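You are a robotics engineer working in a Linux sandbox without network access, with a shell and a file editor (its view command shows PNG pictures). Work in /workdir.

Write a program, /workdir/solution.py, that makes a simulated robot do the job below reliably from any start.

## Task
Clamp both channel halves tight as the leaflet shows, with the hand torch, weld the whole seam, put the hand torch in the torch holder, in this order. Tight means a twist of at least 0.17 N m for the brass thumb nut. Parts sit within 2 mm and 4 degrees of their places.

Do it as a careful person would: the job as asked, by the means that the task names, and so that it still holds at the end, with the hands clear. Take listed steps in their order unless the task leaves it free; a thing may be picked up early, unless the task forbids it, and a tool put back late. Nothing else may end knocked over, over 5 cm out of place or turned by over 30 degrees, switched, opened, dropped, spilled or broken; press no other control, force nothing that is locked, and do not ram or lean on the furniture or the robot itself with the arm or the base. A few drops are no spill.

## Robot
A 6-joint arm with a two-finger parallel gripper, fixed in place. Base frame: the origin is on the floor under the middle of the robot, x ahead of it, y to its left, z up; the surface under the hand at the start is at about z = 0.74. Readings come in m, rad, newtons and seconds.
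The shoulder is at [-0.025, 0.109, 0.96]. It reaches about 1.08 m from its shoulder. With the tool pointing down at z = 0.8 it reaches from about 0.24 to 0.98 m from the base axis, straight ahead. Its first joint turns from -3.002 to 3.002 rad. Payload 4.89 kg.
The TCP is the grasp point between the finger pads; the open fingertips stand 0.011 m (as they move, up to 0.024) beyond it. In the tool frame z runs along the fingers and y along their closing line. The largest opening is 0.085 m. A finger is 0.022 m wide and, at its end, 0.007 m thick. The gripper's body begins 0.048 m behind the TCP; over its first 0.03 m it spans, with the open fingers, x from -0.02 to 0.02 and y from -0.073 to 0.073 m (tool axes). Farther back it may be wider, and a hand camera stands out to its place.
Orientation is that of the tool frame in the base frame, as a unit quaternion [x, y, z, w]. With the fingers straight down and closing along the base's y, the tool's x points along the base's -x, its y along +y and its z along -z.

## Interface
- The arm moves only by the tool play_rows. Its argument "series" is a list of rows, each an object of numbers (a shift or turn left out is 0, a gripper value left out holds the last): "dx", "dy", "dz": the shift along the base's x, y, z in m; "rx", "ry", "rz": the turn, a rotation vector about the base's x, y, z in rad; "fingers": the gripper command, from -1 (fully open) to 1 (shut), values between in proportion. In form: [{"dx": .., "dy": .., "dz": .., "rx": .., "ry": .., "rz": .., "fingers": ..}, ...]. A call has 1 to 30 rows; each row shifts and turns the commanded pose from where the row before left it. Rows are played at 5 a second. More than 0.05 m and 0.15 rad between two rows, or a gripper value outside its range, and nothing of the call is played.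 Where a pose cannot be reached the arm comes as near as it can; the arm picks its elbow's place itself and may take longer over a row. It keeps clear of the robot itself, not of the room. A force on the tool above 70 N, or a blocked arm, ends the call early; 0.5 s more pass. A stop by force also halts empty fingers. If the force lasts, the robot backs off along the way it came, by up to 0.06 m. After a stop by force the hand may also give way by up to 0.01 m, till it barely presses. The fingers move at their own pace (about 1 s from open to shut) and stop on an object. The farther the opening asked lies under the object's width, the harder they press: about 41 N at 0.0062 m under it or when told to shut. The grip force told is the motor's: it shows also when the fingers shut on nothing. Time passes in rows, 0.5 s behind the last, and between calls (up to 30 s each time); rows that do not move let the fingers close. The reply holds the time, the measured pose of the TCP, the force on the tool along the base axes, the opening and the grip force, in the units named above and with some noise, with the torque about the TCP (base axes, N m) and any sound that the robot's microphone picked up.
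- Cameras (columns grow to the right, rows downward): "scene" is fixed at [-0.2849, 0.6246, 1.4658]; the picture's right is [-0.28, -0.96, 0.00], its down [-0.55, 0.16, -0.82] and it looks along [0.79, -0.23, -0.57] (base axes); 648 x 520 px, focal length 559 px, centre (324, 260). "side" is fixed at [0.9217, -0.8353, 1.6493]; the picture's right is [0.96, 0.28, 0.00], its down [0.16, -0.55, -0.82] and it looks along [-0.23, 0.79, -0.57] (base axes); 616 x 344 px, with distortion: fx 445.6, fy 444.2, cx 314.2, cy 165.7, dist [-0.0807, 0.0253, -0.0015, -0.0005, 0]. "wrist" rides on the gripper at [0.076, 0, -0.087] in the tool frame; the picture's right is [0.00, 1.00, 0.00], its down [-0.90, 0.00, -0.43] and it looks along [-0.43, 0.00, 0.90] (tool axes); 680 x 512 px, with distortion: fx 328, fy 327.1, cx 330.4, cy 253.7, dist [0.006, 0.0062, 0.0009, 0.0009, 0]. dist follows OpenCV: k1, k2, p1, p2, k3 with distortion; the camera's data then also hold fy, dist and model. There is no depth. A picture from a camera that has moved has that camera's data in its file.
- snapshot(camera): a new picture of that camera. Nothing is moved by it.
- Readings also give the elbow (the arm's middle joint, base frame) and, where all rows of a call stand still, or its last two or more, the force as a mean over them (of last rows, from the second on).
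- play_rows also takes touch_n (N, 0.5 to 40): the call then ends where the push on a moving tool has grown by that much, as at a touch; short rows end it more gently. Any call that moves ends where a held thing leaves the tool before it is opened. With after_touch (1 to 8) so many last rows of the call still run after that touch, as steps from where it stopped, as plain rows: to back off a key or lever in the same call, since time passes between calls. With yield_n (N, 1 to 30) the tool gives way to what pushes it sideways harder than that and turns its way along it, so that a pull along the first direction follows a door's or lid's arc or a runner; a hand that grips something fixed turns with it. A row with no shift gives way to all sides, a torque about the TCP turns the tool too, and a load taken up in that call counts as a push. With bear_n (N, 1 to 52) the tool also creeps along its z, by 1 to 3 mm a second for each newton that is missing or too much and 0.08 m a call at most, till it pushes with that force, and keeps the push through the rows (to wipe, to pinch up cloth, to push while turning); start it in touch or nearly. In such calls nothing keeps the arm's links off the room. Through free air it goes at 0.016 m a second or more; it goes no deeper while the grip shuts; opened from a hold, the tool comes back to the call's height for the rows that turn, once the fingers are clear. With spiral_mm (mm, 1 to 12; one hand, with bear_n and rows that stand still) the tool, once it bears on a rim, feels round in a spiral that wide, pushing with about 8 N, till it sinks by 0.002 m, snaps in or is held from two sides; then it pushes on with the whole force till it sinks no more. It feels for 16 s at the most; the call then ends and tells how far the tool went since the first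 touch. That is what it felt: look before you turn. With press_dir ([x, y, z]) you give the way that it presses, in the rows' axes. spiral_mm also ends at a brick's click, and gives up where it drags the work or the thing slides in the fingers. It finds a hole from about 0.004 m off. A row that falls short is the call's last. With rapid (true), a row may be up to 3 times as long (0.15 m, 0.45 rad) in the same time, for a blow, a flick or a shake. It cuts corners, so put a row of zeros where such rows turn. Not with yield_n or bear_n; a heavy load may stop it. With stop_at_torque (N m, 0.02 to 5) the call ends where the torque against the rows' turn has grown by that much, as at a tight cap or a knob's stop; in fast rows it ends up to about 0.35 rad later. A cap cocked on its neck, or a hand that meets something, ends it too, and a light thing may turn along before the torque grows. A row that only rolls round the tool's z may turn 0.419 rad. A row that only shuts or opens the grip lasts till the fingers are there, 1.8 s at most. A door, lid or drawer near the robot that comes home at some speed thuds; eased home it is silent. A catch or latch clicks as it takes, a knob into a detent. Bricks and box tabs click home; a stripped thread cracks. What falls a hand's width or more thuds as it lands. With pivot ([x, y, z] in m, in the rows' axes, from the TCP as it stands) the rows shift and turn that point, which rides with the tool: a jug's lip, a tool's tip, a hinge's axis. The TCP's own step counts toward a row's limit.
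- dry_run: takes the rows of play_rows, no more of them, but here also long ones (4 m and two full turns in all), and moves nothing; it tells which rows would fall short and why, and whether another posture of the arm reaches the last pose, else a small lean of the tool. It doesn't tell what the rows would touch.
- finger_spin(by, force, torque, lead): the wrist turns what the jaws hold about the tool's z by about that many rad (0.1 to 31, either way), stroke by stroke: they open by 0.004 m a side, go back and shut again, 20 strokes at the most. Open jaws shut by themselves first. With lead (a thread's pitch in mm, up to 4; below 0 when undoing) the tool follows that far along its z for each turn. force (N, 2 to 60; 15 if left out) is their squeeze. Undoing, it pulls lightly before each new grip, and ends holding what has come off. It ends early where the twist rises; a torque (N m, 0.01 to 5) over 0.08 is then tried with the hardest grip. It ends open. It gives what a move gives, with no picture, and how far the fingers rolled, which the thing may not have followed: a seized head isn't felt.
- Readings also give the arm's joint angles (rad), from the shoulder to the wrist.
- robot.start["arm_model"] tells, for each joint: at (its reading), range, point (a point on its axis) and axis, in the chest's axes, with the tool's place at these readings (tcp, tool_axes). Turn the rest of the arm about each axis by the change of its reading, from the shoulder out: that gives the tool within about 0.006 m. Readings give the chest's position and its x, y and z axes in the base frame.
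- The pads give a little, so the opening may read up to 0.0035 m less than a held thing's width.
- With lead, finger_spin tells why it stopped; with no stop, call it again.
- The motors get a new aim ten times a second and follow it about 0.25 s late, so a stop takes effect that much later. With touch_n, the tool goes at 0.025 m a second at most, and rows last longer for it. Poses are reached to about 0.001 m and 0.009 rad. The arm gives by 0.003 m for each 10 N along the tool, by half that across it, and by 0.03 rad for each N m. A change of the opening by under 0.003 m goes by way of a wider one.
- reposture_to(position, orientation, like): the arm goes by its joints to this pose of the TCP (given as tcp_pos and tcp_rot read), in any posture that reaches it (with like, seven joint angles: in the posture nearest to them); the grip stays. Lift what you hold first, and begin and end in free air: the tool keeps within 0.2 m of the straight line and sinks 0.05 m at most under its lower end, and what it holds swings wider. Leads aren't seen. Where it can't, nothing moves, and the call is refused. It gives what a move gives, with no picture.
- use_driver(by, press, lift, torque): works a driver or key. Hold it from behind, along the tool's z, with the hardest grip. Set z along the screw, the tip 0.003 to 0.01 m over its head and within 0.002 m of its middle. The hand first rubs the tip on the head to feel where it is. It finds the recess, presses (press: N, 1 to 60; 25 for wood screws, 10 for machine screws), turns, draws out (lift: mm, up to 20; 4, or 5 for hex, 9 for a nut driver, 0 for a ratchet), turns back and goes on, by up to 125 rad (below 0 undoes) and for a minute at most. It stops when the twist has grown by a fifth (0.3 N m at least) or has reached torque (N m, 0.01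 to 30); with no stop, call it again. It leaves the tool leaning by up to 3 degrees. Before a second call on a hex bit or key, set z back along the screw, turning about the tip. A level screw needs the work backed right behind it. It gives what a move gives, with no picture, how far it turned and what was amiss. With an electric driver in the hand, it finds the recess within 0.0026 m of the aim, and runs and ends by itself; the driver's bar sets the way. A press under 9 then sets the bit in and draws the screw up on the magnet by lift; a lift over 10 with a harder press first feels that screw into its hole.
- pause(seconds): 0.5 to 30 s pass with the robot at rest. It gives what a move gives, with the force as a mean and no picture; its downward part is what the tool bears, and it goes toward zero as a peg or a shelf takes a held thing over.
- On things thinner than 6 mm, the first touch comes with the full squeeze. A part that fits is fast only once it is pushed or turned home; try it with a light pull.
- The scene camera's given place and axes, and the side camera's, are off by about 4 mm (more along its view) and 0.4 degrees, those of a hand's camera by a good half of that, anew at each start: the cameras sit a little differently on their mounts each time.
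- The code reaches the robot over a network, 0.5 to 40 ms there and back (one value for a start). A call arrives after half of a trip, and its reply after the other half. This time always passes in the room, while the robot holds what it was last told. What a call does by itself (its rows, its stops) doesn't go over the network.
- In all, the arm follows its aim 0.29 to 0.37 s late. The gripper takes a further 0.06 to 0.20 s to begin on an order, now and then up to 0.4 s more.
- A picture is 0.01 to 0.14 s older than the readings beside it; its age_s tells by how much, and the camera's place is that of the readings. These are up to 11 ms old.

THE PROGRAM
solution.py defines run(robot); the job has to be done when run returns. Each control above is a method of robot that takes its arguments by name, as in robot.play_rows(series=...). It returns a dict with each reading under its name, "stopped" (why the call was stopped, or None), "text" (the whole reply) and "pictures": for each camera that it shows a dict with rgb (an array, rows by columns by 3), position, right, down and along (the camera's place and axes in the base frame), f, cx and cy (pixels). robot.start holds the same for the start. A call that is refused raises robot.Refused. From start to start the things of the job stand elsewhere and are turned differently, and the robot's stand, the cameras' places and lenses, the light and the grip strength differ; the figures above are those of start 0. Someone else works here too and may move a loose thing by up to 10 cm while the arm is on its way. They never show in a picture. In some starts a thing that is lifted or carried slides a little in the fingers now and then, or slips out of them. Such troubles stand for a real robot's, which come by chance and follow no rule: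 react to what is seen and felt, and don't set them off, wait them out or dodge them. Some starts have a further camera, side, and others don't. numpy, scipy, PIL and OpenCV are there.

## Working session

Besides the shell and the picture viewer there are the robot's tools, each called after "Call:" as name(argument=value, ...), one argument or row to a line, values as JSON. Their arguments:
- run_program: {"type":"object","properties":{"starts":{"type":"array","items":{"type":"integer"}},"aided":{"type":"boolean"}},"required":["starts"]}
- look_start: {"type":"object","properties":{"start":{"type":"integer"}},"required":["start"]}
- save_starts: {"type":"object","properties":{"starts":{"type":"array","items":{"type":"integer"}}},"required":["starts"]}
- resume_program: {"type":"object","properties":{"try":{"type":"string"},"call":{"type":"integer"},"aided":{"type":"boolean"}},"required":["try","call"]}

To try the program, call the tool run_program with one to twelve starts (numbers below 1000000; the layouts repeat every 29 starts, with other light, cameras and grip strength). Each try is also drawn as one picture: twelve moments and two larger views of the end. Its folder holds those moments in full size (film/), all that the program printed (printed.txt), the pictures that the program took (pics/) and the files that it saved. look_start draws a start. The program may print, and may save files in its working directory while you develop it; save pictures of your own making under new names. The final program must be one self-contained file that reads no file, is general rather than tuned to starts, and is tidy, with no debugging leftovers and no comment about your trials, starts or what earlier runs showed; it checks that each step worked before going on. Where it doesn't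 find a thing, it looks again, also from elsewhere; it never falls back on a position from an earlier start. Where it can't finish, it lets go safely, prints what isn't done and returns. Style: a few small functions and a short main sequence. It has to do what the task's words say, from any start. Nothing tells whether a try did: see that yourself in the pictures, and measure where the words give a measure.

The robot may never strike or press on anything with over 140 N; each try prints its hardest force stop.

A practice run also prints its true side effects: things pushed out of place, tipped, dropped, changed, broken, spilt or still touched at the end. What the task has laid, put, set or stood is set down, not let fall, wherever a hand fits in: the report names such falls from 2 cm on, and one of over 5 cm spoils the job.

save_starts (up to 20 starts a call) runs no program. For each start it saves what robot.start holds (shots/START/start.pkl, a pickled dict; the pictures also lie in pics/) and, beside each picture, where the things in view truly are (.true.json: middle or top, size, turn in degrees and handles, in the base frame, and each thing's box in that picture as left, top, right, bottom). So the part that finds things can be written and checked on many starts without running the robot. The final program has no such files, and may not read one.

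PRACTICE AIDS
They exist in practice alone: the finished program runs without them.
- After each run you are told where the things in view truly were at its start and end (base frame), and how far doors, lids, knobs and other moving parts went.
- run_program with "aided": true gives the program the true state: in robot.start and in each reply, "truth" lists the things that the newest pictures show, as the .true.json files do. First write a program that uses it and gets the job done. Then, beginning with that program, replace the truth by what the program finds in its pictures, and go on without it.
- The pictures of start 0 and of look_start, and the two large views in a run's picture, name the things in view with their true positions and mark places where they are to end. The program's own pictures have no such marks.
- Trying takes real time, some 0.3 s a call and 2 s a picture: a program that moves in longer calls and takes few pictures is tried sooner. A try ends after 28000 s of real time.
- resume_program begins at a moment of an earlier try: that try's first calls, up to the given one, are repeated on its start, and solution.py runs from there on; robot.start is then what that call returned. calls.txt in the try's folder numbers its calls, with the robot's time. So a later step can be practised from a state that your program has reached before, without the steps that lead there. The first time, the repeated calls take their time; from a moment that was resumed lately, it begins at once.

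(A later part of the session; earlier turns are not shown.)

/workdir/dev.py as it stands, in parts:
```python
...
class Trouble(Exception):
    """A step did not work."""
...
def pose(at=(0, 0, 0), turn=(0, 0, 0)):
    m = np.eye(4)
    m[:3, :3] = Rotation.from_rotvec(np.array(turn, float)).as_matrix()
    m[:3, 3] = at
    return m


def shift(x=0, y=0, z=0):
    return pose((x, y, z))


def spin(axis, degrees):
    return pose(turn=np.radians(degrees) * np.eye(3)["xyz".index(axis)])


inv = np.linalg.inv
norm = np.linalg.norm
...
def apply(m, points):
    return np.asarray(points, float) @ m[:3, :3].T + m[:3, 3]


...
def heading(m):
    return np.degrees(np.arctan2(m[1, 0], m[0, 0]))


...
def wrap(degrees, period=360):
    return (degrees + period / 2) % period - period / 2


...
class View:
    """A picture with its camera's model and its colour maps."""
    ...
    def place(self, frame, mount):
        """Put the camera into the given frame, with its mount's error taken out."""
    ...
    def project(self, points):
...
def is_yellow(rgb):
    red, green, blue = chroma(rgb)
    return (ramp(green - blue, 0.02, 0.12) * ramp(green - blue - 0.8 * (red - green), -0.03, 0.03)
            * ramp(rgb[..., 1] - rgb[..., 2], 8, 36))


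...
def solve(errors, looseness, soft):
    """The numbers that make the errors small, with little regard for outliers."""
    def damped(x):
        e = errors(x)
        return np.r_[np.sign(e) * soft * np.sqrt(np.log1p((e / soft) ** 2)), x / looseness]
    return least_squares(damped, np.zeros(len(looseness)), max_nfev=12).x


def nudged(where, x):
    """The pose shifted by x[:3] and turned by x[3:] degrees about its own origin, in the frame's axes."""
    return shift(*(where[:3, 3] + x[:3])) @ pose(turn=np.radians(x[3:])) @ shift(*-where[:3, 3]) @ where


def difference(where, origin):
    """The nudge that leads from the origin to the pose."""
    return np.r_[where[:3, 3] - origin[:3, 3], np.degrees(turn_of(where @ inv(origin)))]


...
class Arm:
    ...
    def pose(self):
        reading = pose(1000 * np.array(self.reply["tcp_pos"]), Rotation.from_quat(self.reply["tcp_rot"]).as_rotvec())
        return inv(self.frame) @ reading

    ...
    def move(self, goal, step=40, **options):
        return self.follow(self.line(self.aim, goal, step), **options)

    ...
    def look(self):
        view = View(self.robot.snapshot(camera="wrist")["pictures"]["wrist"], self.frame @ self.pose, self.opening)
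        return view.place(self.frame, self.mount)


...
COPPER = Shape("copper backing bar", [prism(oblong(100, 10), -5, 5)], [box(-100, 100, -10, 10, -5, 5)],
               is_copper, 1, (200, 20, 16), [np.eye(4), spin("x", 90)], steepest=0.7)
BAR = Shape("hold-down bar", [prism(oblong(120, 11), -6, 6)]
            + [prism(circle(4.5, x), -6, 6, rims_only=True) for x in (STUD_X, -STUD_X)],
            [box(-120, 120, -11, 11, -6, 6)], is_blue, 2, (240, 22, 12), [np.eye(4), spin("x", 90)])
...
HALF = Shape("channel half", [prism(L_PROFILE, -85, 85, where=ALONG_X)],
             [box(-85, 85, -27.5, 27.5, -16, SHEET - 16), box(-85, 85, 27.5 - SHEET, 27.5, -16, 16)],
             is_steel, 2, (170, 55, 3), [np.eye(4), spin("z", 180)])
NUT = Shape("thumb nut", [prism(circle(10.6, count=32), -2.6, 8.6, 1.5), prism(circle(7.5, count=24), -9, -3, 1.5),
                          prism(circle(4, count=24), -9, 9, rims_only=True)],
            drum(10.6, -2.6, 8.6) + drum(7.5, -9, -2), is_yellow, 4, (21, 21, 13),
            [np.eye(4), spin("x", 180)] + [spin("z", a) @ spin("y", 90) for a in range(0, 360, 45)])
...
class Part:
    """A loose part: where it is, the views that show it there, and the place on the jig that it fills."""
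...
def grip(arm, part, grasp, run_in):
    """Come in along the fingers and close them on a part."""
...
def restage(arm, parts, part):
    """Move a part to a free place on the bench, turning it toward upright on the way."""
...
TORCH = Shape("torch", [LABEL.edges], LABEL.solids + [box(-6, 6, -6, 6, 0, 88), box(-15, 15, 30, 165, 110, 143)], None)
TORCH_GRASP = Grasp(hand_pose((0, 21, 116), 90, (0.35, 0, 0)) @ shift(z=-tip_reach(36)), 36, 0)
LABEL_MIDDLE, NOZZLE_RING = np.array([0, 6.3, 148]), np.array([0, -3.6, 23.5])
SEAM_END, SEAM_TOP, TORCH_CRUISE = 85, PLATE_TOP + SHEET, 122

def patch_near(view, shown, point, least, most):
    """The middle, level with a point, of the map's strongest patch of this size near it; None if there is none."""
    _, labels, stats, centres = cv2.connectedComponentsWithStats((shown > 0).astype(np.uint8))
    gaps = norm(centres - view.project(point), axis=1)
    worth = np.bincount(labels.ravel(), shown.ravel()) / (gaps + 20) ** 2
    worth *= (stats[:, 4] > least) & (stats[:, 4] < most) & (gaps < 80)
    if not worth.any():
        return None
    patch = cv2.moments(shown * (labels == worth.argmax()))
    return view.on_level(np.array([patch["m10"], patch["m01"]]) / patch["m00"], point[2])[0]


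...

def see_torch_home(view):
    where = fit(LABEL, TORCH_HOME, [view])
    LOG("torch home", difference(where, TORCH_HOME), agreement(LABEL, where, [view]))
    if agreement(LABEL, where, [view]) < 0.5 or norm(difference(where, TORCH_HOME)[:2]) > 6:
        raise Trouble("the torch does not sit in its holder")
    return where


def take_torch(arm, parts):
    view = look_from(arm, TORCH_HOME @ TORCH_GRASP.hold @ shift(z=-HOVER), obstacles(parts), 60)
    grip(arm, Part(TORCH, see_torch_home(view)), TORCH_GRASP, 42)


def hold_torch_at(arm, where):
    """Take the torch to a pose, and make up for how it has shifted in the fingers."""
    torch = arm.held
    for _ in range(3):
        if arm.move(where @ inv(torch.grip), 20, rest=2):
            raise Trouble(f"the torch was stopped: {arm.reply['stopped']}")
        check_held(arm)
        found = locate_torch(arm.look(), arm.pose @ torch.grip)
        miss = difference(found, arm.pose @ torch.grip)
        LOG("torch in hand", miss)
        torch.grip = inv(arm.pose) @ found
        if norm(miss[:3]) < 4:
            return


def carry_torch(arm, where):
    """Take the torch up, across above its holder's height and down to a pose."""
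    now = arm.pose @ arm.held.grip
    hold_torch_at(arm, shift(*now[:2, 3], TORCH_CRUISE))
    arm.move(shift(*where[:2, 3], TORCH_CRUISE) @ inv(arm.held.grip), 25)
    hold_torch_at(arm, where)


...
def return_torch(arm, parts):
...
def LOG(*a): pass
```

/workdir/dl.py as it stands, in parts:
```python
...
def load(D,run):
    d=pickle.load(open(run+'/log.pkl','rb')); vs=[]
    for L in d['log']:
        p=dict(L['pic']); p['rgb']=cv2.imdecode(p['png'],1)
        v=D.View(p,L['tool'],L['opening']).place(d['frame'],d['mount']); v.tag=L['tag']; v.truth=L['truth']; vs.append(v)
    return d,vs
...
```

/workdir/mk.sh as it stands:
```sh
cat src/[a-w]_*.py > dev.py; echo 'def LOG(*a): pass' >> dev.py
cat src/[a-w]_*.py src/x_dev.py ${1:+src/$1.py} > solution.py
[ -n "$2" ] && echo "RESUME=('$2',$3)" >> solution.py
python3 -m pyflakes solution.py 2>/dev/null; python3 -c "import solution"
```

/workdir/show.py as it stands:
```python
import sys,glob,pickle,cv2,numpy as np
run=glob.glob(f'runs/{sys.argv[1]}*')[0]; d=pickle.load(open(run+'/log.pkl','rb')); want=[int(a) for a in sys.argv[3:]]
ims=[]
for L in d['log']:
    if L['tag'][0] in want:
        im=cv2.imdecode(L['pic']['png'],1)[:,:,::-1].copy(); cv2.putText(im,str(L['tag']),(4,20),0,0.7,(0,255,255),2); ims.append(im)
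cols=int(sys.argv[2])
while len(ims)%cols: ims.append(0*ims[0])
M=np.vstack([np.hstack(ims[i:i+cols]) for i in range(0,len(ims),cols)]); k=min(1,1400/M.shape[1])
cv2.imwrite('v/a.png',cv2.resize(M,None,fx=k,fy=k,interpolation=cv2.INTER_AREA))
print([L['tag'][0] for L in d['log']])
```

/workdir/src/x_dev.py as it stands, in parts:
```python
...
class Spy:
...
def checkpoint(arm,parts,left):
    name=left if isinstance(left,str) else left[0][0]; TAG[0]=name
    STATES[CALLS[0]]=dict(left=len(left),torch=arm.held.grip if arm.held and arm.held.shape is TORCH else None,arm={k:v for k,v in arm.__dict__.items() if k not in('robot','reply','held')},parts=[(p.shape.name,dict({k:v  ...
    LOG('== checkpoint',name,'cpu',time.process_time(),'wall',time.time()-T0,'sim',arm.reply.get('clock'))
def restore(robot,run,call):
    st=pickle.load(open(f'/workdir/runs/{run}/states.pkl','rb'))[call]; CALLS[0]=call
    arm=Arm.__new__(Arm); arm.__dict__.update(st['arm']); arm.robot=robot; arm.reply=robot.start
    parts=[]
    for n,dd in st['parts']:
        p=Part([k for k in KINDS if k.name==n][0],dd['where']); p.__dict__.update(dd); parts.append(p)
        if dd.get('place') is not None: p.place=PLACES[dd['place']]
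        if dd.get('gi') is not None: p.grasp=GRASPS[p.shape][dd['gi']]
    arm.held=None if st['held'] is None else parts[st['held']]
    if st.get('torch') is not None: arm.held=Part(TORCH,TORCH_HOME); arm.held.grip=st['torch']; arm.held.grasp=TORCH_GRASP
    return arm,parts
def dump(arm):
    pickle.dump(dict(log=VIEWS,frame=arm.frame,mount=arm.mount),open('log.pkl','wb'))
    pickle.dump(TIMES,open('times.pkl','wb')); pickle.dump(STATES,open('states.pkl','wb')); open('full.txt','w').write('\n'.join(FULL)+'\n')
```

```bash
cd /workdir; grep -v " align " runs/016_start39/full.txt | cut -c1-250 | head -120
```

```text
[13] jig 0.95 [ 2.54  1.66 -2.85  0.23  0.28 -0.52]
[29] discover copper backing bar 0.85 0.97 [ -0.01 134.81  17.  ] 0.05 0.00
[29] discover hold-down bar 0.91 0.95 [-329.92   -3.7     6.  ] 5.22 0.00
[29] discover hold-down bar 0.90 0.91 [-280.07  116.01   18.  ] 0.05 0.00
[29] discover channel half 0.84 0.82 [-206.42 -140.84   16.  ] -12.28 0.00
[29] discover channel half 0.81 0.82 [-235.03 -278.23   16.  ] -36.75 0.00
[29] discover side stop 0.97 0.90 [439.16 -76.36  15.5 ] 57.97 0.00
[29] discover side stop 0.93 0.93 [ 337.87 -165.1    15.5 ] 130.87 0.00
[29] discover thumb nut 0.83 0.87 [153.12 -35.85   9.  ] 0.00 0.00
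[29] discover thumb nut 0.81 0.83 [ 266.71 -117.75    9.  ] -0.00 0.00
[29] discover thumb nut 0.77 0.86 [  35.11 -106.99    9.  ] 0.00 0.00
[29] discover thumb nut 0.48 0.81 [  71.   -124.96    9.  ] 0.00 0.00
[29] == checkpoint seat a copper backing bar cpu 32.05 wall 78.67 sim 47.40
[31] still there copper backing bar [ 0.11  0.33 -0.    0.    0.   -0.11] 0.91
[36] at grasp [ 0.56  0.32 -0.63 -0.13 -0.16 -0.08] [-0.1  0.2  0.6]
[38] lifted 20.00 [-0.29 -0.1  -3.8 ] 29.30
[40] in hand [ 0.21 -0.5  -0.    0.   -0.   -0.04] 0.84 0.84
[43]   > play_rows {'bear_n': 10, 'spiral_mm': 3} t 96.50 F [-1.2, -0.6, -2.3] M [0.01, 0.04, 0.02] w 0.02 | the tool went since the first touch: [0.0006, 0.0003, -0.0002] / stopped in row 5: it sank and bears again, or is held from two sides; the co
[43] guided [-0.46  0.58  0.05 -0.41 -0.24  0.22] [ 0.03 -0.9   3.69]
[46] seated [ 0.19  0.49 -0.    0.    0.    0.07] 0.89 [ 0.13  0.43 -0.64 -0.02  0.33  0.03]
[46] == checkpoint seat a side stop cpu 33.16 wall 117.55 sim 99.50
[48] still there side stop [-0.37  0.22  0.    0.    0.   -0.24] 0.95
[53] at grasp [-0.45  0.44  0.65 -0.32  0.31  0.24] [ 0.8 -0.1  0. ]
[55] lifted 14.20 [ 0.   0.1 -1. ] 30.20
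[56]   > play_rows {} t 117.70 F [0.0, -1.3, -1.0] M [0.16, -0.01, -0.02] w 0.00 | stopped in row 8: the held thing left the tool; the commanded pose is now the measured one
[56] TROUBLE stopped on the way: stopped in row 8: the held thing left the tool; the commanded pose is now the measured one
[74] still there hold-down bar [-0.09  0.07 -0.    0.   -0.   -0.05] 0.93
[74] still there hold-down bar [-0.18  0.09 -0.    0.   -0.    0.03] 0.92
[74] still there channel half [-0.16  0.02  0.   -0.   -0.   -0.  ] 0.85
[74] still there channel half [ 0.06  0.08  0.   -0.    0.   -0.01] 0.82
[74] still there side stop [0.05 0.15 0.   0.   0.   0.05] 0.89
[74] still there thumb nut [-0.62  0.22  0.    0.    0.   -0.  ] 0.84
[74] still there thumb nut [-0.01  0.17  0.    0.    0.    0.  ] 0.85
[74] still there thumb nut [-0.13  0.14  0.    0.    0.   -0.  ] 0.86
[74] still there thumb nut [-0.01  0.14  0.    0.    0.   -0.  ] 0.84
[74] discover side stop 0.92 0.81 [ 290.45 -187.02    7.25] 128.40 2.44
[76] still there side stop [-0.17 -0.14  0.   -0.   -0.   -0.26] 0.61
[80] at grasp [-1.41  0.79 -0.24  0.04 -0.02 -0.05] [ 0.2  0.1 -0.3]
[82] lifted 15.00 [ 0.4 -0.6 -0.3] 30.00
[84] in hand [-0.89 -0.66  4.62  0.01  2.74 -0.4 ] 0.64 0.53
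[86]   > play_rows {'bear_n': 10, 'spiral_mm': 3} t 182.30 F [-0.1, 2.5, 5.9] M [-0.09, -0.03, 0.0] w 0.01 | the tool went since the first touch: [0.0023, -0.0009, -0.0016]
[86] guided [ 0.98  2.66  3.62 -0.27  0.17  0.79] [-0.08 -0.13  6.9 ]
[89] in hand [-0.58  0.21  0.   -0.   -0.    0.18] 0.64 0.64
[93]   > play_rows {'bear_n': 10, 'spiral_mm': 6} t 206.90 F [0.1, 2.2, 6.7] M [-0.05, -0.01, -0.01] w 0.01 | the tool went since the first touch: [0.0062, -0.0011, -0.0007]
[93] guided [1.51 6.11 2.82 0.16 0.09 0.  ] [-0.16 -0.32  6.78]
[96] seated [-0.28 -0.56 -0.    0.    0.    0.31] 0.00 [-1.58 -1.32  5.53  0.03 -1.38  0.08]
[98] seated [3.36 2.18 0.   0.   0.   1.47] 0.19 [3.4  3.98 0.19 0.01 0.93 3.35]
[100] TROUBLE the side stop does not sit in its place
[118] still there hold-down bar [-0.12 -0.29  0.    0.   -0.   -0.02] 0.94
[118] still there hold-down bar [ 0.21 -0.39 -0.    0.    0.    0.03] 0.91
[118] still there channel half [-0.01 -0.11  0.   -0.   -0.    0.02] 0.82
[118] still there channel half [ 0.06  0.1   0.   -0.    0.    0.03] 0.83
[118] still there side stop [0.06 0.01 0.   0.   0.   0.24] 0.88
[118] still there thumb nut [ 0.38 -0.09  0.    0.    0.   -0.  ] 0.84
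[118] still there thumb nut [ 0.13 -0.02  0.    0.    0.    0.  ] 0.84
[118] still there thumb nut [ 0.04 -0.    0.    0.    0.   -0.  ] 0.86
[118] still there thumb nut [ 0.09  0.09  0.    0.    0.   -0.  ] 0.85
[118] still there side stop [ 2.79 -0.97 -0.   -0.   -0.   -0.43] 0.51
[118] restage side stop [ 4.3  67.28 25.31] 0.18 lean [0.16 0.09 0.  ] 14 30 to [ 160.  -210.    15.5] 0.00
[120] still there side stop [-0.74  0.5   0.   -0.    0.    0.26] 0.51
[124] at grasp [ 0.38  0.45 -0.34 -0.05 -0.17  0.03] [ 0.1  0.3 -0.8]
[126] lifted 14.60 [-0.1  0.2 -1.3] 29.60
[127]   > play_rows {} t 258.10 F [0.1, -1.5, 0.0] M [0.08, 0.02, 0.0] w 0.00 | stopped in row 9: the held thing left the tool; the commanded pose is now the measured one
[127] TROUBLE stopped on the way: stopped in row 9: the held thing left the tool; the commanded pose is now the measured one
[145] still there hold-down bar [ 0.    0.21 -0.    0.   -0.    0.03] 0.93
[145] still there hold-down bar [ 0.08  0.22 -0.    0.    0.    0.06] 0.92
[145] still there channel half [-0.05  0.07  0.   -0.   -0.   -0.02] 0.84
[145] still there channel half [-0.23 -0.26  0.   -0.    0.   -0.  ] 0.82
[145] still there side stop [-0.21 -0.14  0.    0.    0.   -0.24] 0.88
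[145] still there thumb nut [-0.09 -0.05  0.    0.    0.    0.  ] 0.86
[145] still there thumb nut [-0.23 -0.04  0.    0.    0.    0.  ] 0.88
[145] still there thumb nut [ 0.01  0.02  0.    0.    0.   -0.  ] 0.86
[145] still there thumb nut [-0.08 -0.15  0.    0.    0.   -0.  ] 0.82
[145] discover side stop 0.90 0.70 [ 24.49 -17.62  22.5 ] 17.26 0.00
[145] restage side stop [ 24.49 -17.62  22.5 ] 0.00 lean [-0. -0. -0.] 14 30 to [ 160.  -210.    15.5] 0.00
[147] still there side stop [-0.19 -0.02  0.    0.   -0.    0.16] 0.53
[150] at grasp [-0.2   0.22 -0.52 -0.03 -0.24  0.09] [-0.9  0.4 -0.7]
[152] lifted 14.90 [ 0.7 -0.1 -1.1] 29.50
[154] in hand [-1.41 -0.14  4.54 -0.01  3.38 -0.18] 0.68 0.58
[155]   > play_rows {'touch_n': 4} t 302.10 F [0.1, 0.0, 0.5] M [0.06, 0.03, 0.03] w 0.01 | stopped in row 13: the force on the tool changed by as much as was asked; the commanded pose now lies on the row's line, as far along as the tool got
[155] set down [-0.55  0.27 -1.64 -0.15  0.73  0.15] [-0.   0.1  0.5]
[158] still there side stop [-0.27 -0.15  0.   -0.   -0.    0.22] 0.80
[160] still there side stop [ 0.27 -0.07  0.   -0.   -0.   -0.15] 0.79
[162] at grasp [-0.38 -0.34 -0.16  0.02  0.01  0.11] [0.1 0.1 0. ]
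[164] lifted 15.00 [ 0.4 -0.5 -0.8] 29.40
[165]   > play_rows {} t 316.40 F [0.5, -0.4, -0.1] M [-0.01, 0.0, -0.02] w 0.00 | stopped in row 11: the held thing left the tool; the commanded pose is now the measured one
[165] TROUBLE stopped on the way: stopped in row 11: the held thing left the tool; the commanded pose is now the measured one
[183] still there hold-down bar [ 0.2  -0.09 -0.    0.   -0.   -0.  ] 0.94
[183] still there hold-down bar [-0.12 -0.03 -0.    0.   -0.   -0.04] 0.93
[183] still there channel half [ 0.2  -0.11  0.   -0.   -0.   -0.01] 0.84
[183] still there channel half [ 0.31  0.13  0.   -0.    0.   -0.  ] 0.81
[183] still there side stop [ 0.15 -0.04  0.    0.    0.    0.  ] 0.88
[183] still there thumb nut [0.04 0.09 0.   0.   0.   0.  ] 0.87
[183] still there thumb nut [ 0.14 -0.06  0.    0.    0.    0.  ] 0.84
[183] still there thumb nut [ 0.12 -0.04  0.    0.    0.   -0.  ] 0.85
[183] still there thumb nut [ 0.03 -0.13  0.    0.    0.   -0.  ] 0.82
[183] discover side stop 0.87 0.70 [23.67 26.56 22.5 ] 56.66 0.00
[183] restage side stop [23.67 26.56 22.5 ] 0.00 lean [0. 0. 0.] 14 30 to [ 160.  -210.    15.5] 0.00
[185] still there side stop [-0.25 -0.18  0.    0.   -0.    1.03] 0.45
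[185] TROUBLE the side stop has moved
```

View /workdir/runs/016_start39/film.png

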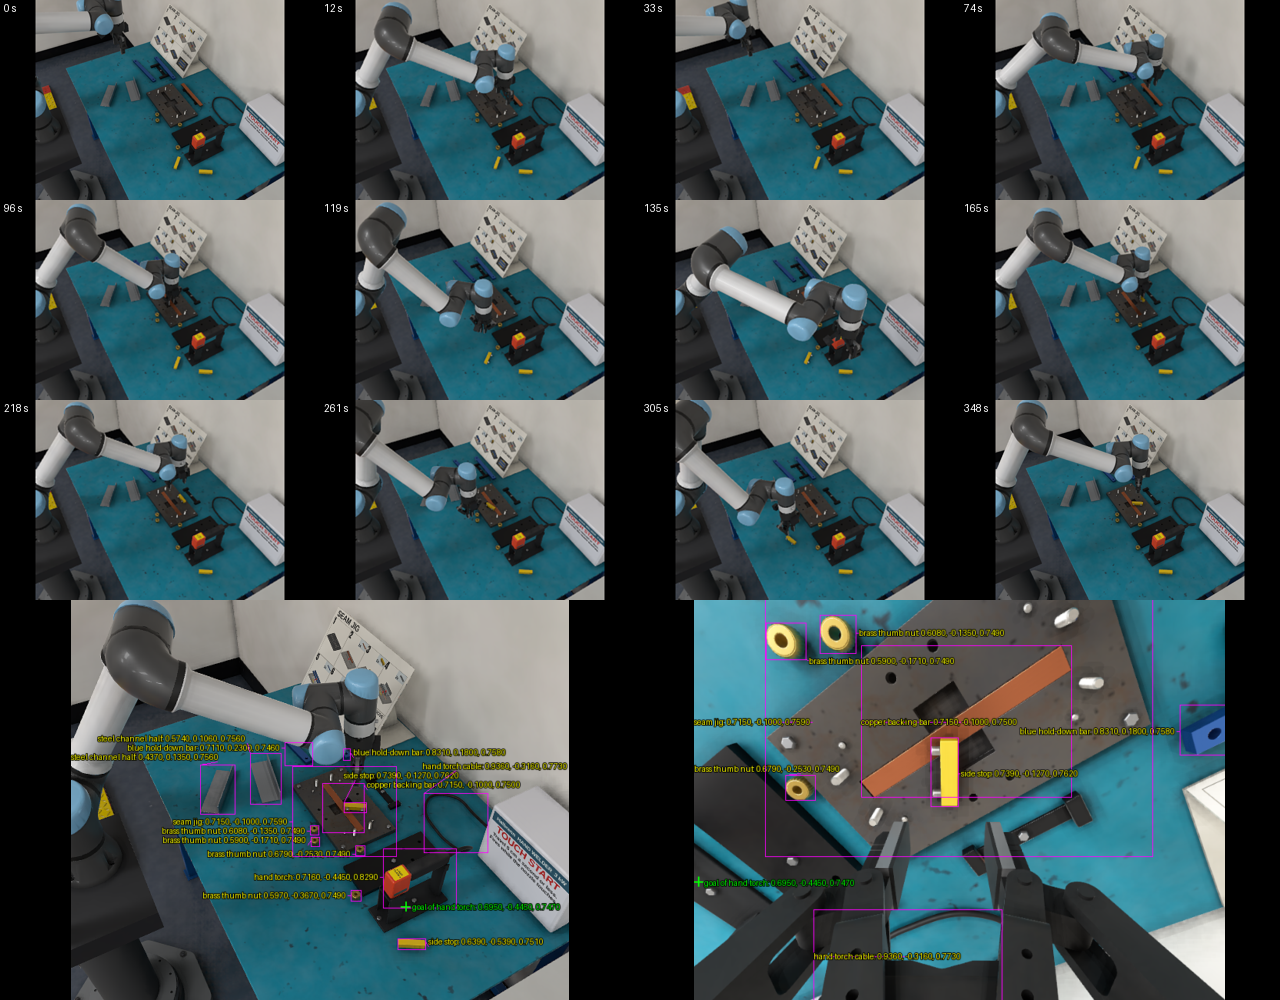

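```bash
cd /workdir && sed -n '54,57p;83,84p;126,128p;153,154p;164,166p' runs/016_start39/calls.txt | cut -c1-400; python3 show.py 016 3 48 76 84 96 154 185
```

```text
54 113.6 s play_rows
55 115.3 s play_rows
56 117.7 s play_rows
57 119.0 s play_rows
83 163.1 s play_rows
84 163.1 s snapshot
126 255.8 s play_rows
127 258.1 s play_rows
128 259.2 s play_rows
153 298.5 s play_rows
154 298.5 s snapshot
164 313.5 s play_rows
165 316.4 s play_rows
166 317.7 s play_rows
[3, 5, 7, 9, 11, 13, 15, 17, 19, 21, 23, 25, 27, 29, 31, 40, 46, 48, 60, 62, 64, 66, 68, 70, 72, 74, 76, 84, 89, 96, 98, 100, 104, 106, 108, 110, 112, 114, 116, 118, 120, 131, 133, 135, 137, 139, 141, 143, 145, 147, 154, 158, 160, 169, 171, 173, 175, 177, 179, 181, 183, 185]
```

View /workdir/v/a.png

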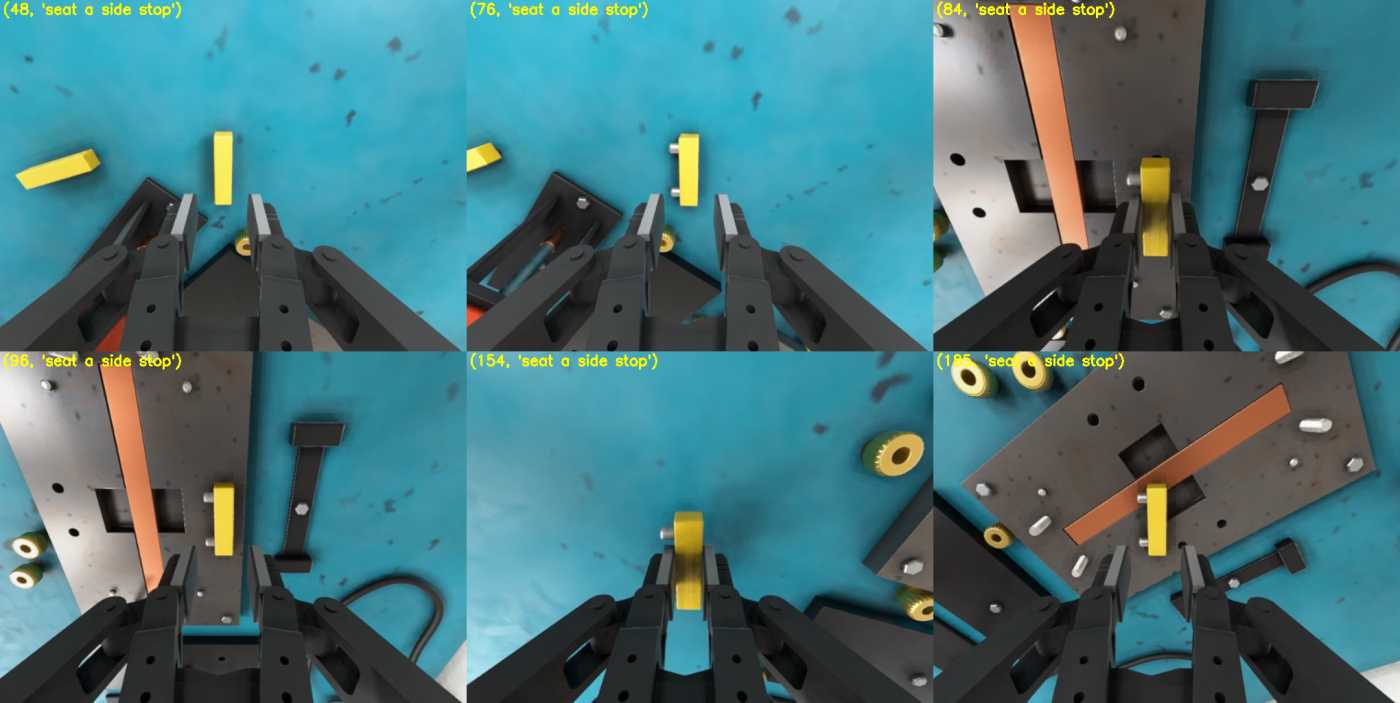

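```bash
cd /workdir && cat > src/y_tmp.py <<'EOF'
def run(robot):
    robot=Spy(robot); arm,parts=restore(robot,'016_start39',29)
    def truth(name,near_to):
        arm.look(); T=[(apply(inv(arm.frame),1e3*np.array(t['centre'])),round(wrap(t['yaw']-heading(arm.frame))),t['tilt']) for t in VIEWS[-1]['truth'] if t['name'].endswith(name)]
        return min(T,key=lambda t:norm(t[0]-near_to),default=None)
    try:
        for k in range(4):
            try:
                take_torch(arm,parts); t0=arm.reply['clock']
                carry_torch(arm,shift(0,-40,45)); print('torch',truth('torch',0))
                return_torch(arm,parts); print('back',truth('torch',0))
            except Trouble as e: print('torch',e,arm.reply['clock']-t0,truth('torch',0)); break
        if arm.held: return
        for shape,name in ((HALF,'half'),(BAR,'down bar'),(NUT,'nut'),(COPPER,'backing bar')):
            part=[p for p in parts if p.shape is shape][0]
            for k in range(3):
                try:
                    restage(arm,parts,part); print(name,'ok',part.at)
                except Trouble as e:
                    print(name,e,arm.pose[:3,3]); arm.held=None; arm.move(shift(z=60)@arm.aim,opening=85,rest=3); t=truth(name,arm.pose[:3,3]); print('   lies',t)
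                    if t is None or t[2]>3: parts.remove(part); break
                    part.where=shift(*t[0])@spin('z',t[1]); part.views=[]
    finally: dump(arm)
EOF
sh mk.sh y_tmp
```

```text
(no output)
```

Call:
resume_program(
  try="016_start39",
  call=29,
  aided=true,
)

```text
start 39: the program ran to its end; ended at 82 s after 23 calls; force stops 0; side effects: hand torch is still touched; picture: runs/017_start39/film.png
truly, at the start (base frame, m): copper backing bar middle [0.85, -0.1, 0.757], turned -90.0 degrees; side stop middle [0.639, -0.539, 0.751], turned -32.0 degrees; steel channel half middle [0.437, 0.135, 0.756], turned -127.0 degrees; blue hold-down bar middle [0.711, 0.23, 0.746], turned -85.0 degrees; side stop middle [0.55, -0.438, 0.751], turned -139.0 degrees; steel channel half middle [0.574, 0.106, 0.756], turned -102.0 degrees; blue hold-down bar middle [0.831, 0.18, 0.758], turned -90.0 degrees; brass thumb nut middle [0.679, -0.253, 0.749], turned 123.0 degrees; brass thumb nut middle [0.59, -0.171, 0.749], turned 95.0 degrees; brass thumb nut middle [0.597, -0.367, 0.749], turned -75.0 degrees; brass thumb nut middle [0.608, -0.135, 0.749], turned -99.0 degrees; hand torch middle [0.716, -0.445, 0.829], turned -90.0 degrees; seam jig middle [0.715, -0.1, 0.759], turned -90.0 degrees; torch holder top [0.695, -0.445, 0.747], turned -90.0 degrees
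truly, at the end (base frame, m): copper backing bar middle [0.85, -0.1, 0.757], turned -90.0 degrees; side stop middle [0.639, -0.539, 0.751], turned -32.0 degrees; steel channel half middle [0.437, 0.135, 0.756], turned -127.0 degrees; blue hold-down bar middle [0.711, 0.23, 0.746], turned -85.0 degrees; side stop middle [0.55, -0.438, 0.751], turned -139.0 degrees; steel channel half middle [0.574, 0.106, 0.756], turned -102.0 degrees; blue hold-down bar middle [0.831, 0.18, 0.758], turned -90.0 degrees; brass thumb nut middle [0.679, -0.253, 0.749], turned 123.0 degrees; brass thumb nut middle [0.59, -0.171, 0.749], turned 95.0 degrees; brass thumb nut middle [0.597, -0.367, 0.749], turned -75.0 degrees; brass thumb nut middle [0.608, -0.135, 0.749], turned -99.0 degrees; hand torch middle [0.719, -0.445, 0.83], turned -90.0 degrees; seam jig middle [0.715, -0.1, 0.759], turned -90.0 degrees; torch holder top [0.695, -0.445, 0.747], turned -90.0 degrees; hand torch cable middle [0.934, -0.319, 0.773]
torch (array([ -0.62,  32.74, 117.54]), 1, 1)
torch the torch does not go into its holder 23.599999999999994 (array([345.43,   4.81,  90.06]), 0, 1)
```

```bash
cd /workdir && cut -c1-250 runs/017_start39/full.txt; python3 show.py 017 3 $(seq 30 52)
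```

```text
[31] torch home [-0.27  0.22  0.    0.   -0.    0.15] 0.96
[32] align [-0.23 -1.01 -0.66  0.04 -0.21 -0.04]
[33] align [-0.63  0.49 -0.66  0.04 -0.21 -0.04]
[34] align [ 0.37 -0.01  0.44  0.4   0.24  0.04]
[35] at grasp [-0.24  0.65 -0.22 -0.07  0.48 -0.04] [ 0.4 -0.1  0.1]
[38] torch in hand [ 0.79 -1.9   3.54  1.39 -0.58 -0.55]
[40] torch in hand [-0.02  0.8  -2.21 -1.35  0.35 -0.44]
[43] torch in hand [ 0.52 -0.63  2.44  1.51 -0.44  0.43]
[46] torch in hand [ 0.3   1.62 -2.66 -1.33  0.14 -0.19]
[49] torch in hand [-1.14 -1.55  2.19  0.9   0.12  0.33]
[51]   > play_rows {'touch_n': 5} t 81.80 F [-1.4, -0.3, -3.4] M [-0.06, -0.02, -0.02] w 0.04 | stopped in row 6: the force on the tool changed by as much as was asked; the commanded pose now lies on the row's line, as far along as the tool got
[51] torch down [-0.4   0.39  5.73  0.3   0.02  0.03] [ 0.31 -1.4  -3.4 ]
[31, 38, 40, 43, 44, 46, 49, 52]
```

View /workdir/v/a.png

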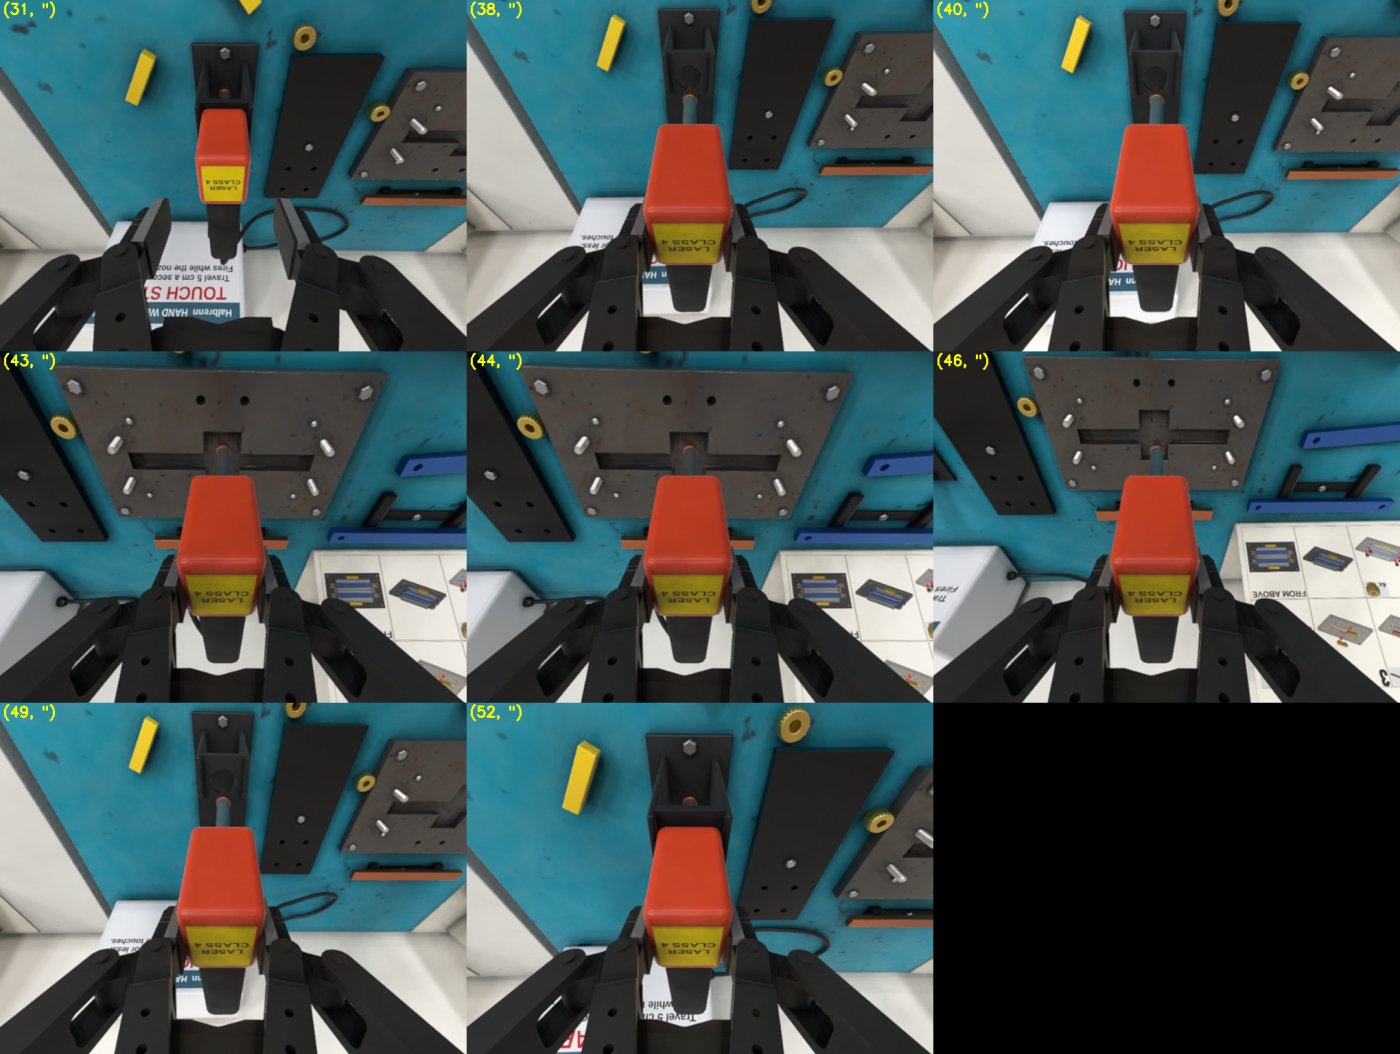

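```bash
cd /workdir && python3 - <<'EOF'
s=open('src/j_weld.py').read()
s=s.replace('LABEL_MIDDLE, NOZZLE_RING = np.array([0, 6.3, 148]), np.array([0, -3.6, 23.5])','TORCH_MARKS = [(0, 6.3, 148), (8.1, 6.3, 148), (0, -3.6, 23.5)]')
a=s.index('def patch_near'); b=s.index('def see_torch_home')
s=s[:a]+'''def patch_near(shown, pixel, least, most):
    """The middle and the spread across of the map's strongest patch of this size near a pixel."""
    _, labels, stats, centres = cv2.connectedComponentsWithStats((shown > 0).astype(np.uint8))
    gaps = norm(centres - pixel, axis=1)
    worth = np.bincount(labels.ravel(), shown.ravel()) / (gaps + 20) ** 2
    worth *= (stats[:, 4] > least) & (stats[:, 4] < most) & (gaps < 80)
    if not worth.any():
        return np.full(3, np.nan)
    patch = cv2.moments(shown * (labels == worth.argmax()))
    return np.array([patch["m10"], patch["m01"], np.sqrt(patch["mu20"] * patch["m00"])]) / patch["m00"]


def marks_due(view, where):
    """Where a pose of the torch puts the middle of its label, the label's spread and the ring on its nozzle."""
    label, beside, ring = view.project(apply(where, TORCH_MARKS))
    return np.r_[label, norm(beside - label), ring]


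def marks_seen(view, where):
    rgb, due = cv2.blur(view.rgb * view.gain, (3, 3)), marks_due(view, where)
    copper = np.maximum(rgb[..., 0] - rgb[..., 1] - np.maximum(rgb[..., 1] - rgb[..., 2], 18), 0)
    label = cv2.morphologyEx((is_yellow(rgb) > 0.5).astype(np.float32), cv2.MORPH_CLOSE, np.ones((7, 7)))
    return np.r_[patch_near(label, due[:2], 500, 20000), patch_near(copper, due[3:], 20, 500)[:2]]


def locate_torch(view, where, offsets):
    """The held torch's pose near a guess. The offsets tell how its marks showed when it was gripped."""
    seen, pads = marks_seen(view, where) - offsets, shift(*TORCH_GRASP.hold[:3, 3])
    if np.isnan(seen[0]):
        raise Trouble("the torch is not in sight")

    def slid(x):
        return where @ pads @ nudged(np.eye(4), x) @ inv(pads)

    return slid(solve(lambda x: np.nan_to_num(seen - marks_due(view, slid(x))) * (1, 1, 2, 1, 1),
                      np.array([1, 1.5, 2, 4, 0.7, 0.01]), 100))


'''+s[b:]
s=s.replace('''    grip(arm, Part(TORCH, see_torch_home(view)), TORCH_GRASP, 42)
''','''    torch = Part(TORCH, see_torch_home(view))
    grip(arm, torch, TORCH_GRASP, 42)
    view, where = arm.look(), arm.pose @ torch.grip
    torch.offsets = np.nan_to_num(marks_seen(view, where) - marks_due(view, where))
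    LOG("offsets", torch.offsets)
''').replace("locate_torch(arm.look(), arm.pose @ torch.grip)","locate_torch(arm.look(), arm.pose @ torch.grip, torch.offsets)")
open('src/j_weld.py','w').write(s)
s=open('src/x_dev.py').read()
s=s.replace("torch=arm.held.grip if","torch=(arm.held.grip,arm.held.offsets) if").replace("arm.held.grip=st['torch']","arm.held.grip,arm.held.offsets=st['torch']")
open('src/x_dev.py','w').write(s)
EOF
sh mk.sh y_tmp; cat > t11.py <<'EOF'
from dev import *
import pickle
np.set_printoptions(precision=2,suppress=True,linewidth=200)
for run,cs,H in (('015_start14',(22,27,32,37,47,57,62,68,71),TORCH_GRASP.hold),('017_start39',(38,40,43,46,49,52),TORCH_GRASP.hold)):
    d=pickle.load(open(f'runs/{run}/log.pkl','rb')); off=None
    for c in cs:
        L=[l for l in d['log'] if l['tag'][0]==c][0]; p=dict(L['pic']); p['rgb']=cv2.imdecode(p['png'],1)
        v=View(p,L['tool'],L['opening']).place(d['frame'],d['mount'])
        g=v.tool@inv(H)
        if off is None: off=marks_seen(v,g)-marks_due(v,g); print(off)
        w=locate_torch(v,g,off); t=[t for t in L['truth'] if t['name']=='hand torch'][0]
        errs=[difference(locate_torch(v,nudged(g@shift(0,21,130),np.array(x))@shift(0,-21,-130),off),w) for x in ([0,0,5,6,0,0],[0,3,-3,-6,0,0],[0,-5,8,10,0,0])]
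        print(c,difference(w,g),apply(w,[0,70.5,74])-apply(inv(d['frame']),1e3*np.array(t['centre'])),t['tilt'],np.abs(errs).max(0)[:4])
EOF
python3 t11.py
```

```text
[-1.08 -7.49  1.12 -2.17 -1.74]
22 [ 0.  0.  0. -0. -0.  0.] [ 0.18 -0.53  1.46] 0 [0.04 0.19 1.97 1.5 ]
27 [-0.01 -0.12  0.03  0.05 -0.01 -0.  ] [ 0.51 -0.61  1.92] 0 [0.02 0.2  1.99 1.52]
32 [ 0.53  0.76  0.1   0.33 -0.11  0.  ] [0.78 0.1  1.41] 0 [0.04 0.22 1.99 1.5 ]
37 [-0.25  1.03  0.04  0.44 -0.    0.  ] [-0.19  0.41  1.45] 1 [0.04 0.23 1.99 1.49]
47 [ 0.23  2.06 -0.18  0.95 -0.14  0.  ] [-0.43  0.03  1.2 ] 1 [0.03 0.27 2.05 1.47]
57 [ 0.4   2.26 -0.09  0.96 -0.35  0.01] [-0.69 -0.17  1.7 ] 1 [0.03 0.26 2.05 1.48]
62 [ 1.16  1.9  -0.09  0.85 -0.48 -0.  ] [-0.49 -0.24  1.89] 1 [0.02 0.26 2.05 1.48]
68 [ 0.97  1.79 -0.09  0.73 -0.34  0.  ] [-0.12  0.    1.52] 1 [0.02 0.24 2.03 1.48]
71 [ 0.48 -0.13  0.28 -0.02 -0.2   0.  ] [ 0.28 -0.72  1.15] 0 [0.03 0.19 1.97 1.52]
[ 2.86 -4.54  1.5  -0.68 -1.84]
38 [ 0.  0. -0.  0.  0.  0.] [-0.99 -1.04  0.45] 0 [0.05 0.25 2.11 1.6 ]
40 [ 0.1   0.13  0.03  0.07  0.   -0.  ] [-0.74 -1.09  0.2 ] 2 [0.01 0.21 2.17 1.64]
43 [ 0.46  0.26  0.14  0.08 -0.08 -0.  ] [-0.03 -0.94 -0.35] 1 [0.02 0.26 2.12 1.61]
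46 [ 0.86  1.16  0.07  0.43 -0.27 -0.  ] [ 0.22 -0.37  0.79] 2 [0.   0.23 2.2  1.63]
49 [-0.28  0.22  0.31  0.    0.1  -0.  ] [-0.1  -1.12  0.08] 1 [0.02 0.26 2.12 1.61]
52 [ 0.05  0.45  0.08  0.15  0.01 -0.  ] [-0.63 -1.08  0.23] 1 [0.01 0.24 2.15 1.62]
```

Call:
resume_program(
  try="016_start39",
  call=29,
  aided=true,
)

```text
start 39: the program ran to its end; ended at 418 s after 256 calls; force stops 0; side effects: none; picture: runs/018_start39/film.png
truly, at the start (base frame, m): copper backing bar middle [0.85, -0.1, 0.757], turned -90.0 degrees; side stop middle [0.639, -0.539, 0.751], turned -32.0 degrees; steel channel half middle [0.437, 0.135, 0.756], turned -127.0 degrees; blue hold-down bar middle [0.711, 0.23, 0.746], turned -85.0 degrees; side stop middle [0.55, -0.438, 0.751], turned -139.0 degrees; steel channel half middle [0.574, 0.106, 0.756], turned -102.0 degrees; blue hold-down bar middle [0.831, 0.18, 0.758], turned -90.0 degrees; brass thumb nut middle [0.679, -0.253, 0.749], turned 123.0 degrees; brass thumb nut middle [0.59, -0.171, 0.749], turned 95.0 degrees; brass thumb nut middle [0.597, -0.367, 0.749], turned -75.0 degrees; brass thumb nut middle [0.608, -0.135, 0.749], turned -99.0 degrees; hand torch middle [0.716, -0.445, 0.829], turned -90.0 degrees; seam jig middle [0.715, -0.1, 0.759], turned -90.0 degrees; torch holder top [0.695, -0.445, 0.747], turned -90.0 degrees
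truly, at the end (base frame, m): copper backing bar middle [0.476, -0.14, 0.745], turned -45.0 degrees; side stop middle [0.639, -0.539, 0.751], turned -32.0 degrees; steel channel half middle [0.437, 0.135, 0.756], turned -127.0 degrees; blue hold-down bar middle [0.565, 0.261, 0.746], turned -40.0 degrees; side stop middle [0.55, -0.438, 0.751], turned -139.0 degrees; steel channel half middle [0.535, 0.06, 0.756], turned -102.0 degrees; blue hold-down bar middle [0.831, 0.18, 0.758], turned -90.0 degrees; brass thumb nut middle [0.505, -0.26, 0.749], turned 124.0 degrees; brass thumb nut middle [0.59, -0.171, 0.749], turned 95.0 degrees; brass thumb nut middle [0.597, -0.367, 0.749], turned -75.0 degrees; brass thumb nut middle [0.608, -0.135, 0.749], turned -99.0 degrees; hand torch middle [0.717, -0.446, 0.829], turned -90.0 degrees; seam jig middle [0.715, -0.1, 0.759], turned -90.0 degrees; torch holder top [0.695, -0.445, 0.747], turned -90.0 degrees
torch (array([  0.37,  29.74, 121.55]), 0, 1)
back (array([345.43,  -1.19,  89.06]), -1, 0)
torch (array([  2.38,  30.74, 119.55]), 0, 0)
back (array([346.43,  -0.19,  89.06]), 0, 0)
torch (array([  0.38,  32.74, 118.55]), 0, 0)
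back (array([345.43,   1.81,  89.06]), 0, 0)
torch (array([  1.37,  32.74, 120.55]), -1, 0)
back (array([346.43,   2.81,  89.06]), 0, 0)
half ok [-160.15 -180.09   16.  ]
half ok [-159.79 -179.91   16.  ]
half ok [-160.4 -179.9   16. ]
down bar ok [-359.74 -149.93    6.  ]
down bar ok [-359.78 -149.21    6.  ]
down bar ok [-360.9  -150.23    6.  ]
nut ok [ 159.73 -210.21    9.  ]
nut ok [ 159.59 -210.13    9.  ]
nut ok [ 160.18 -209.46    9.  ]
backing bar ok [  39.7  -240.63    5.  ]
backing bar ok [  39.99 -239.73    5.  ]
backing bar ok [  39.79 -239.29    5.  ]
```

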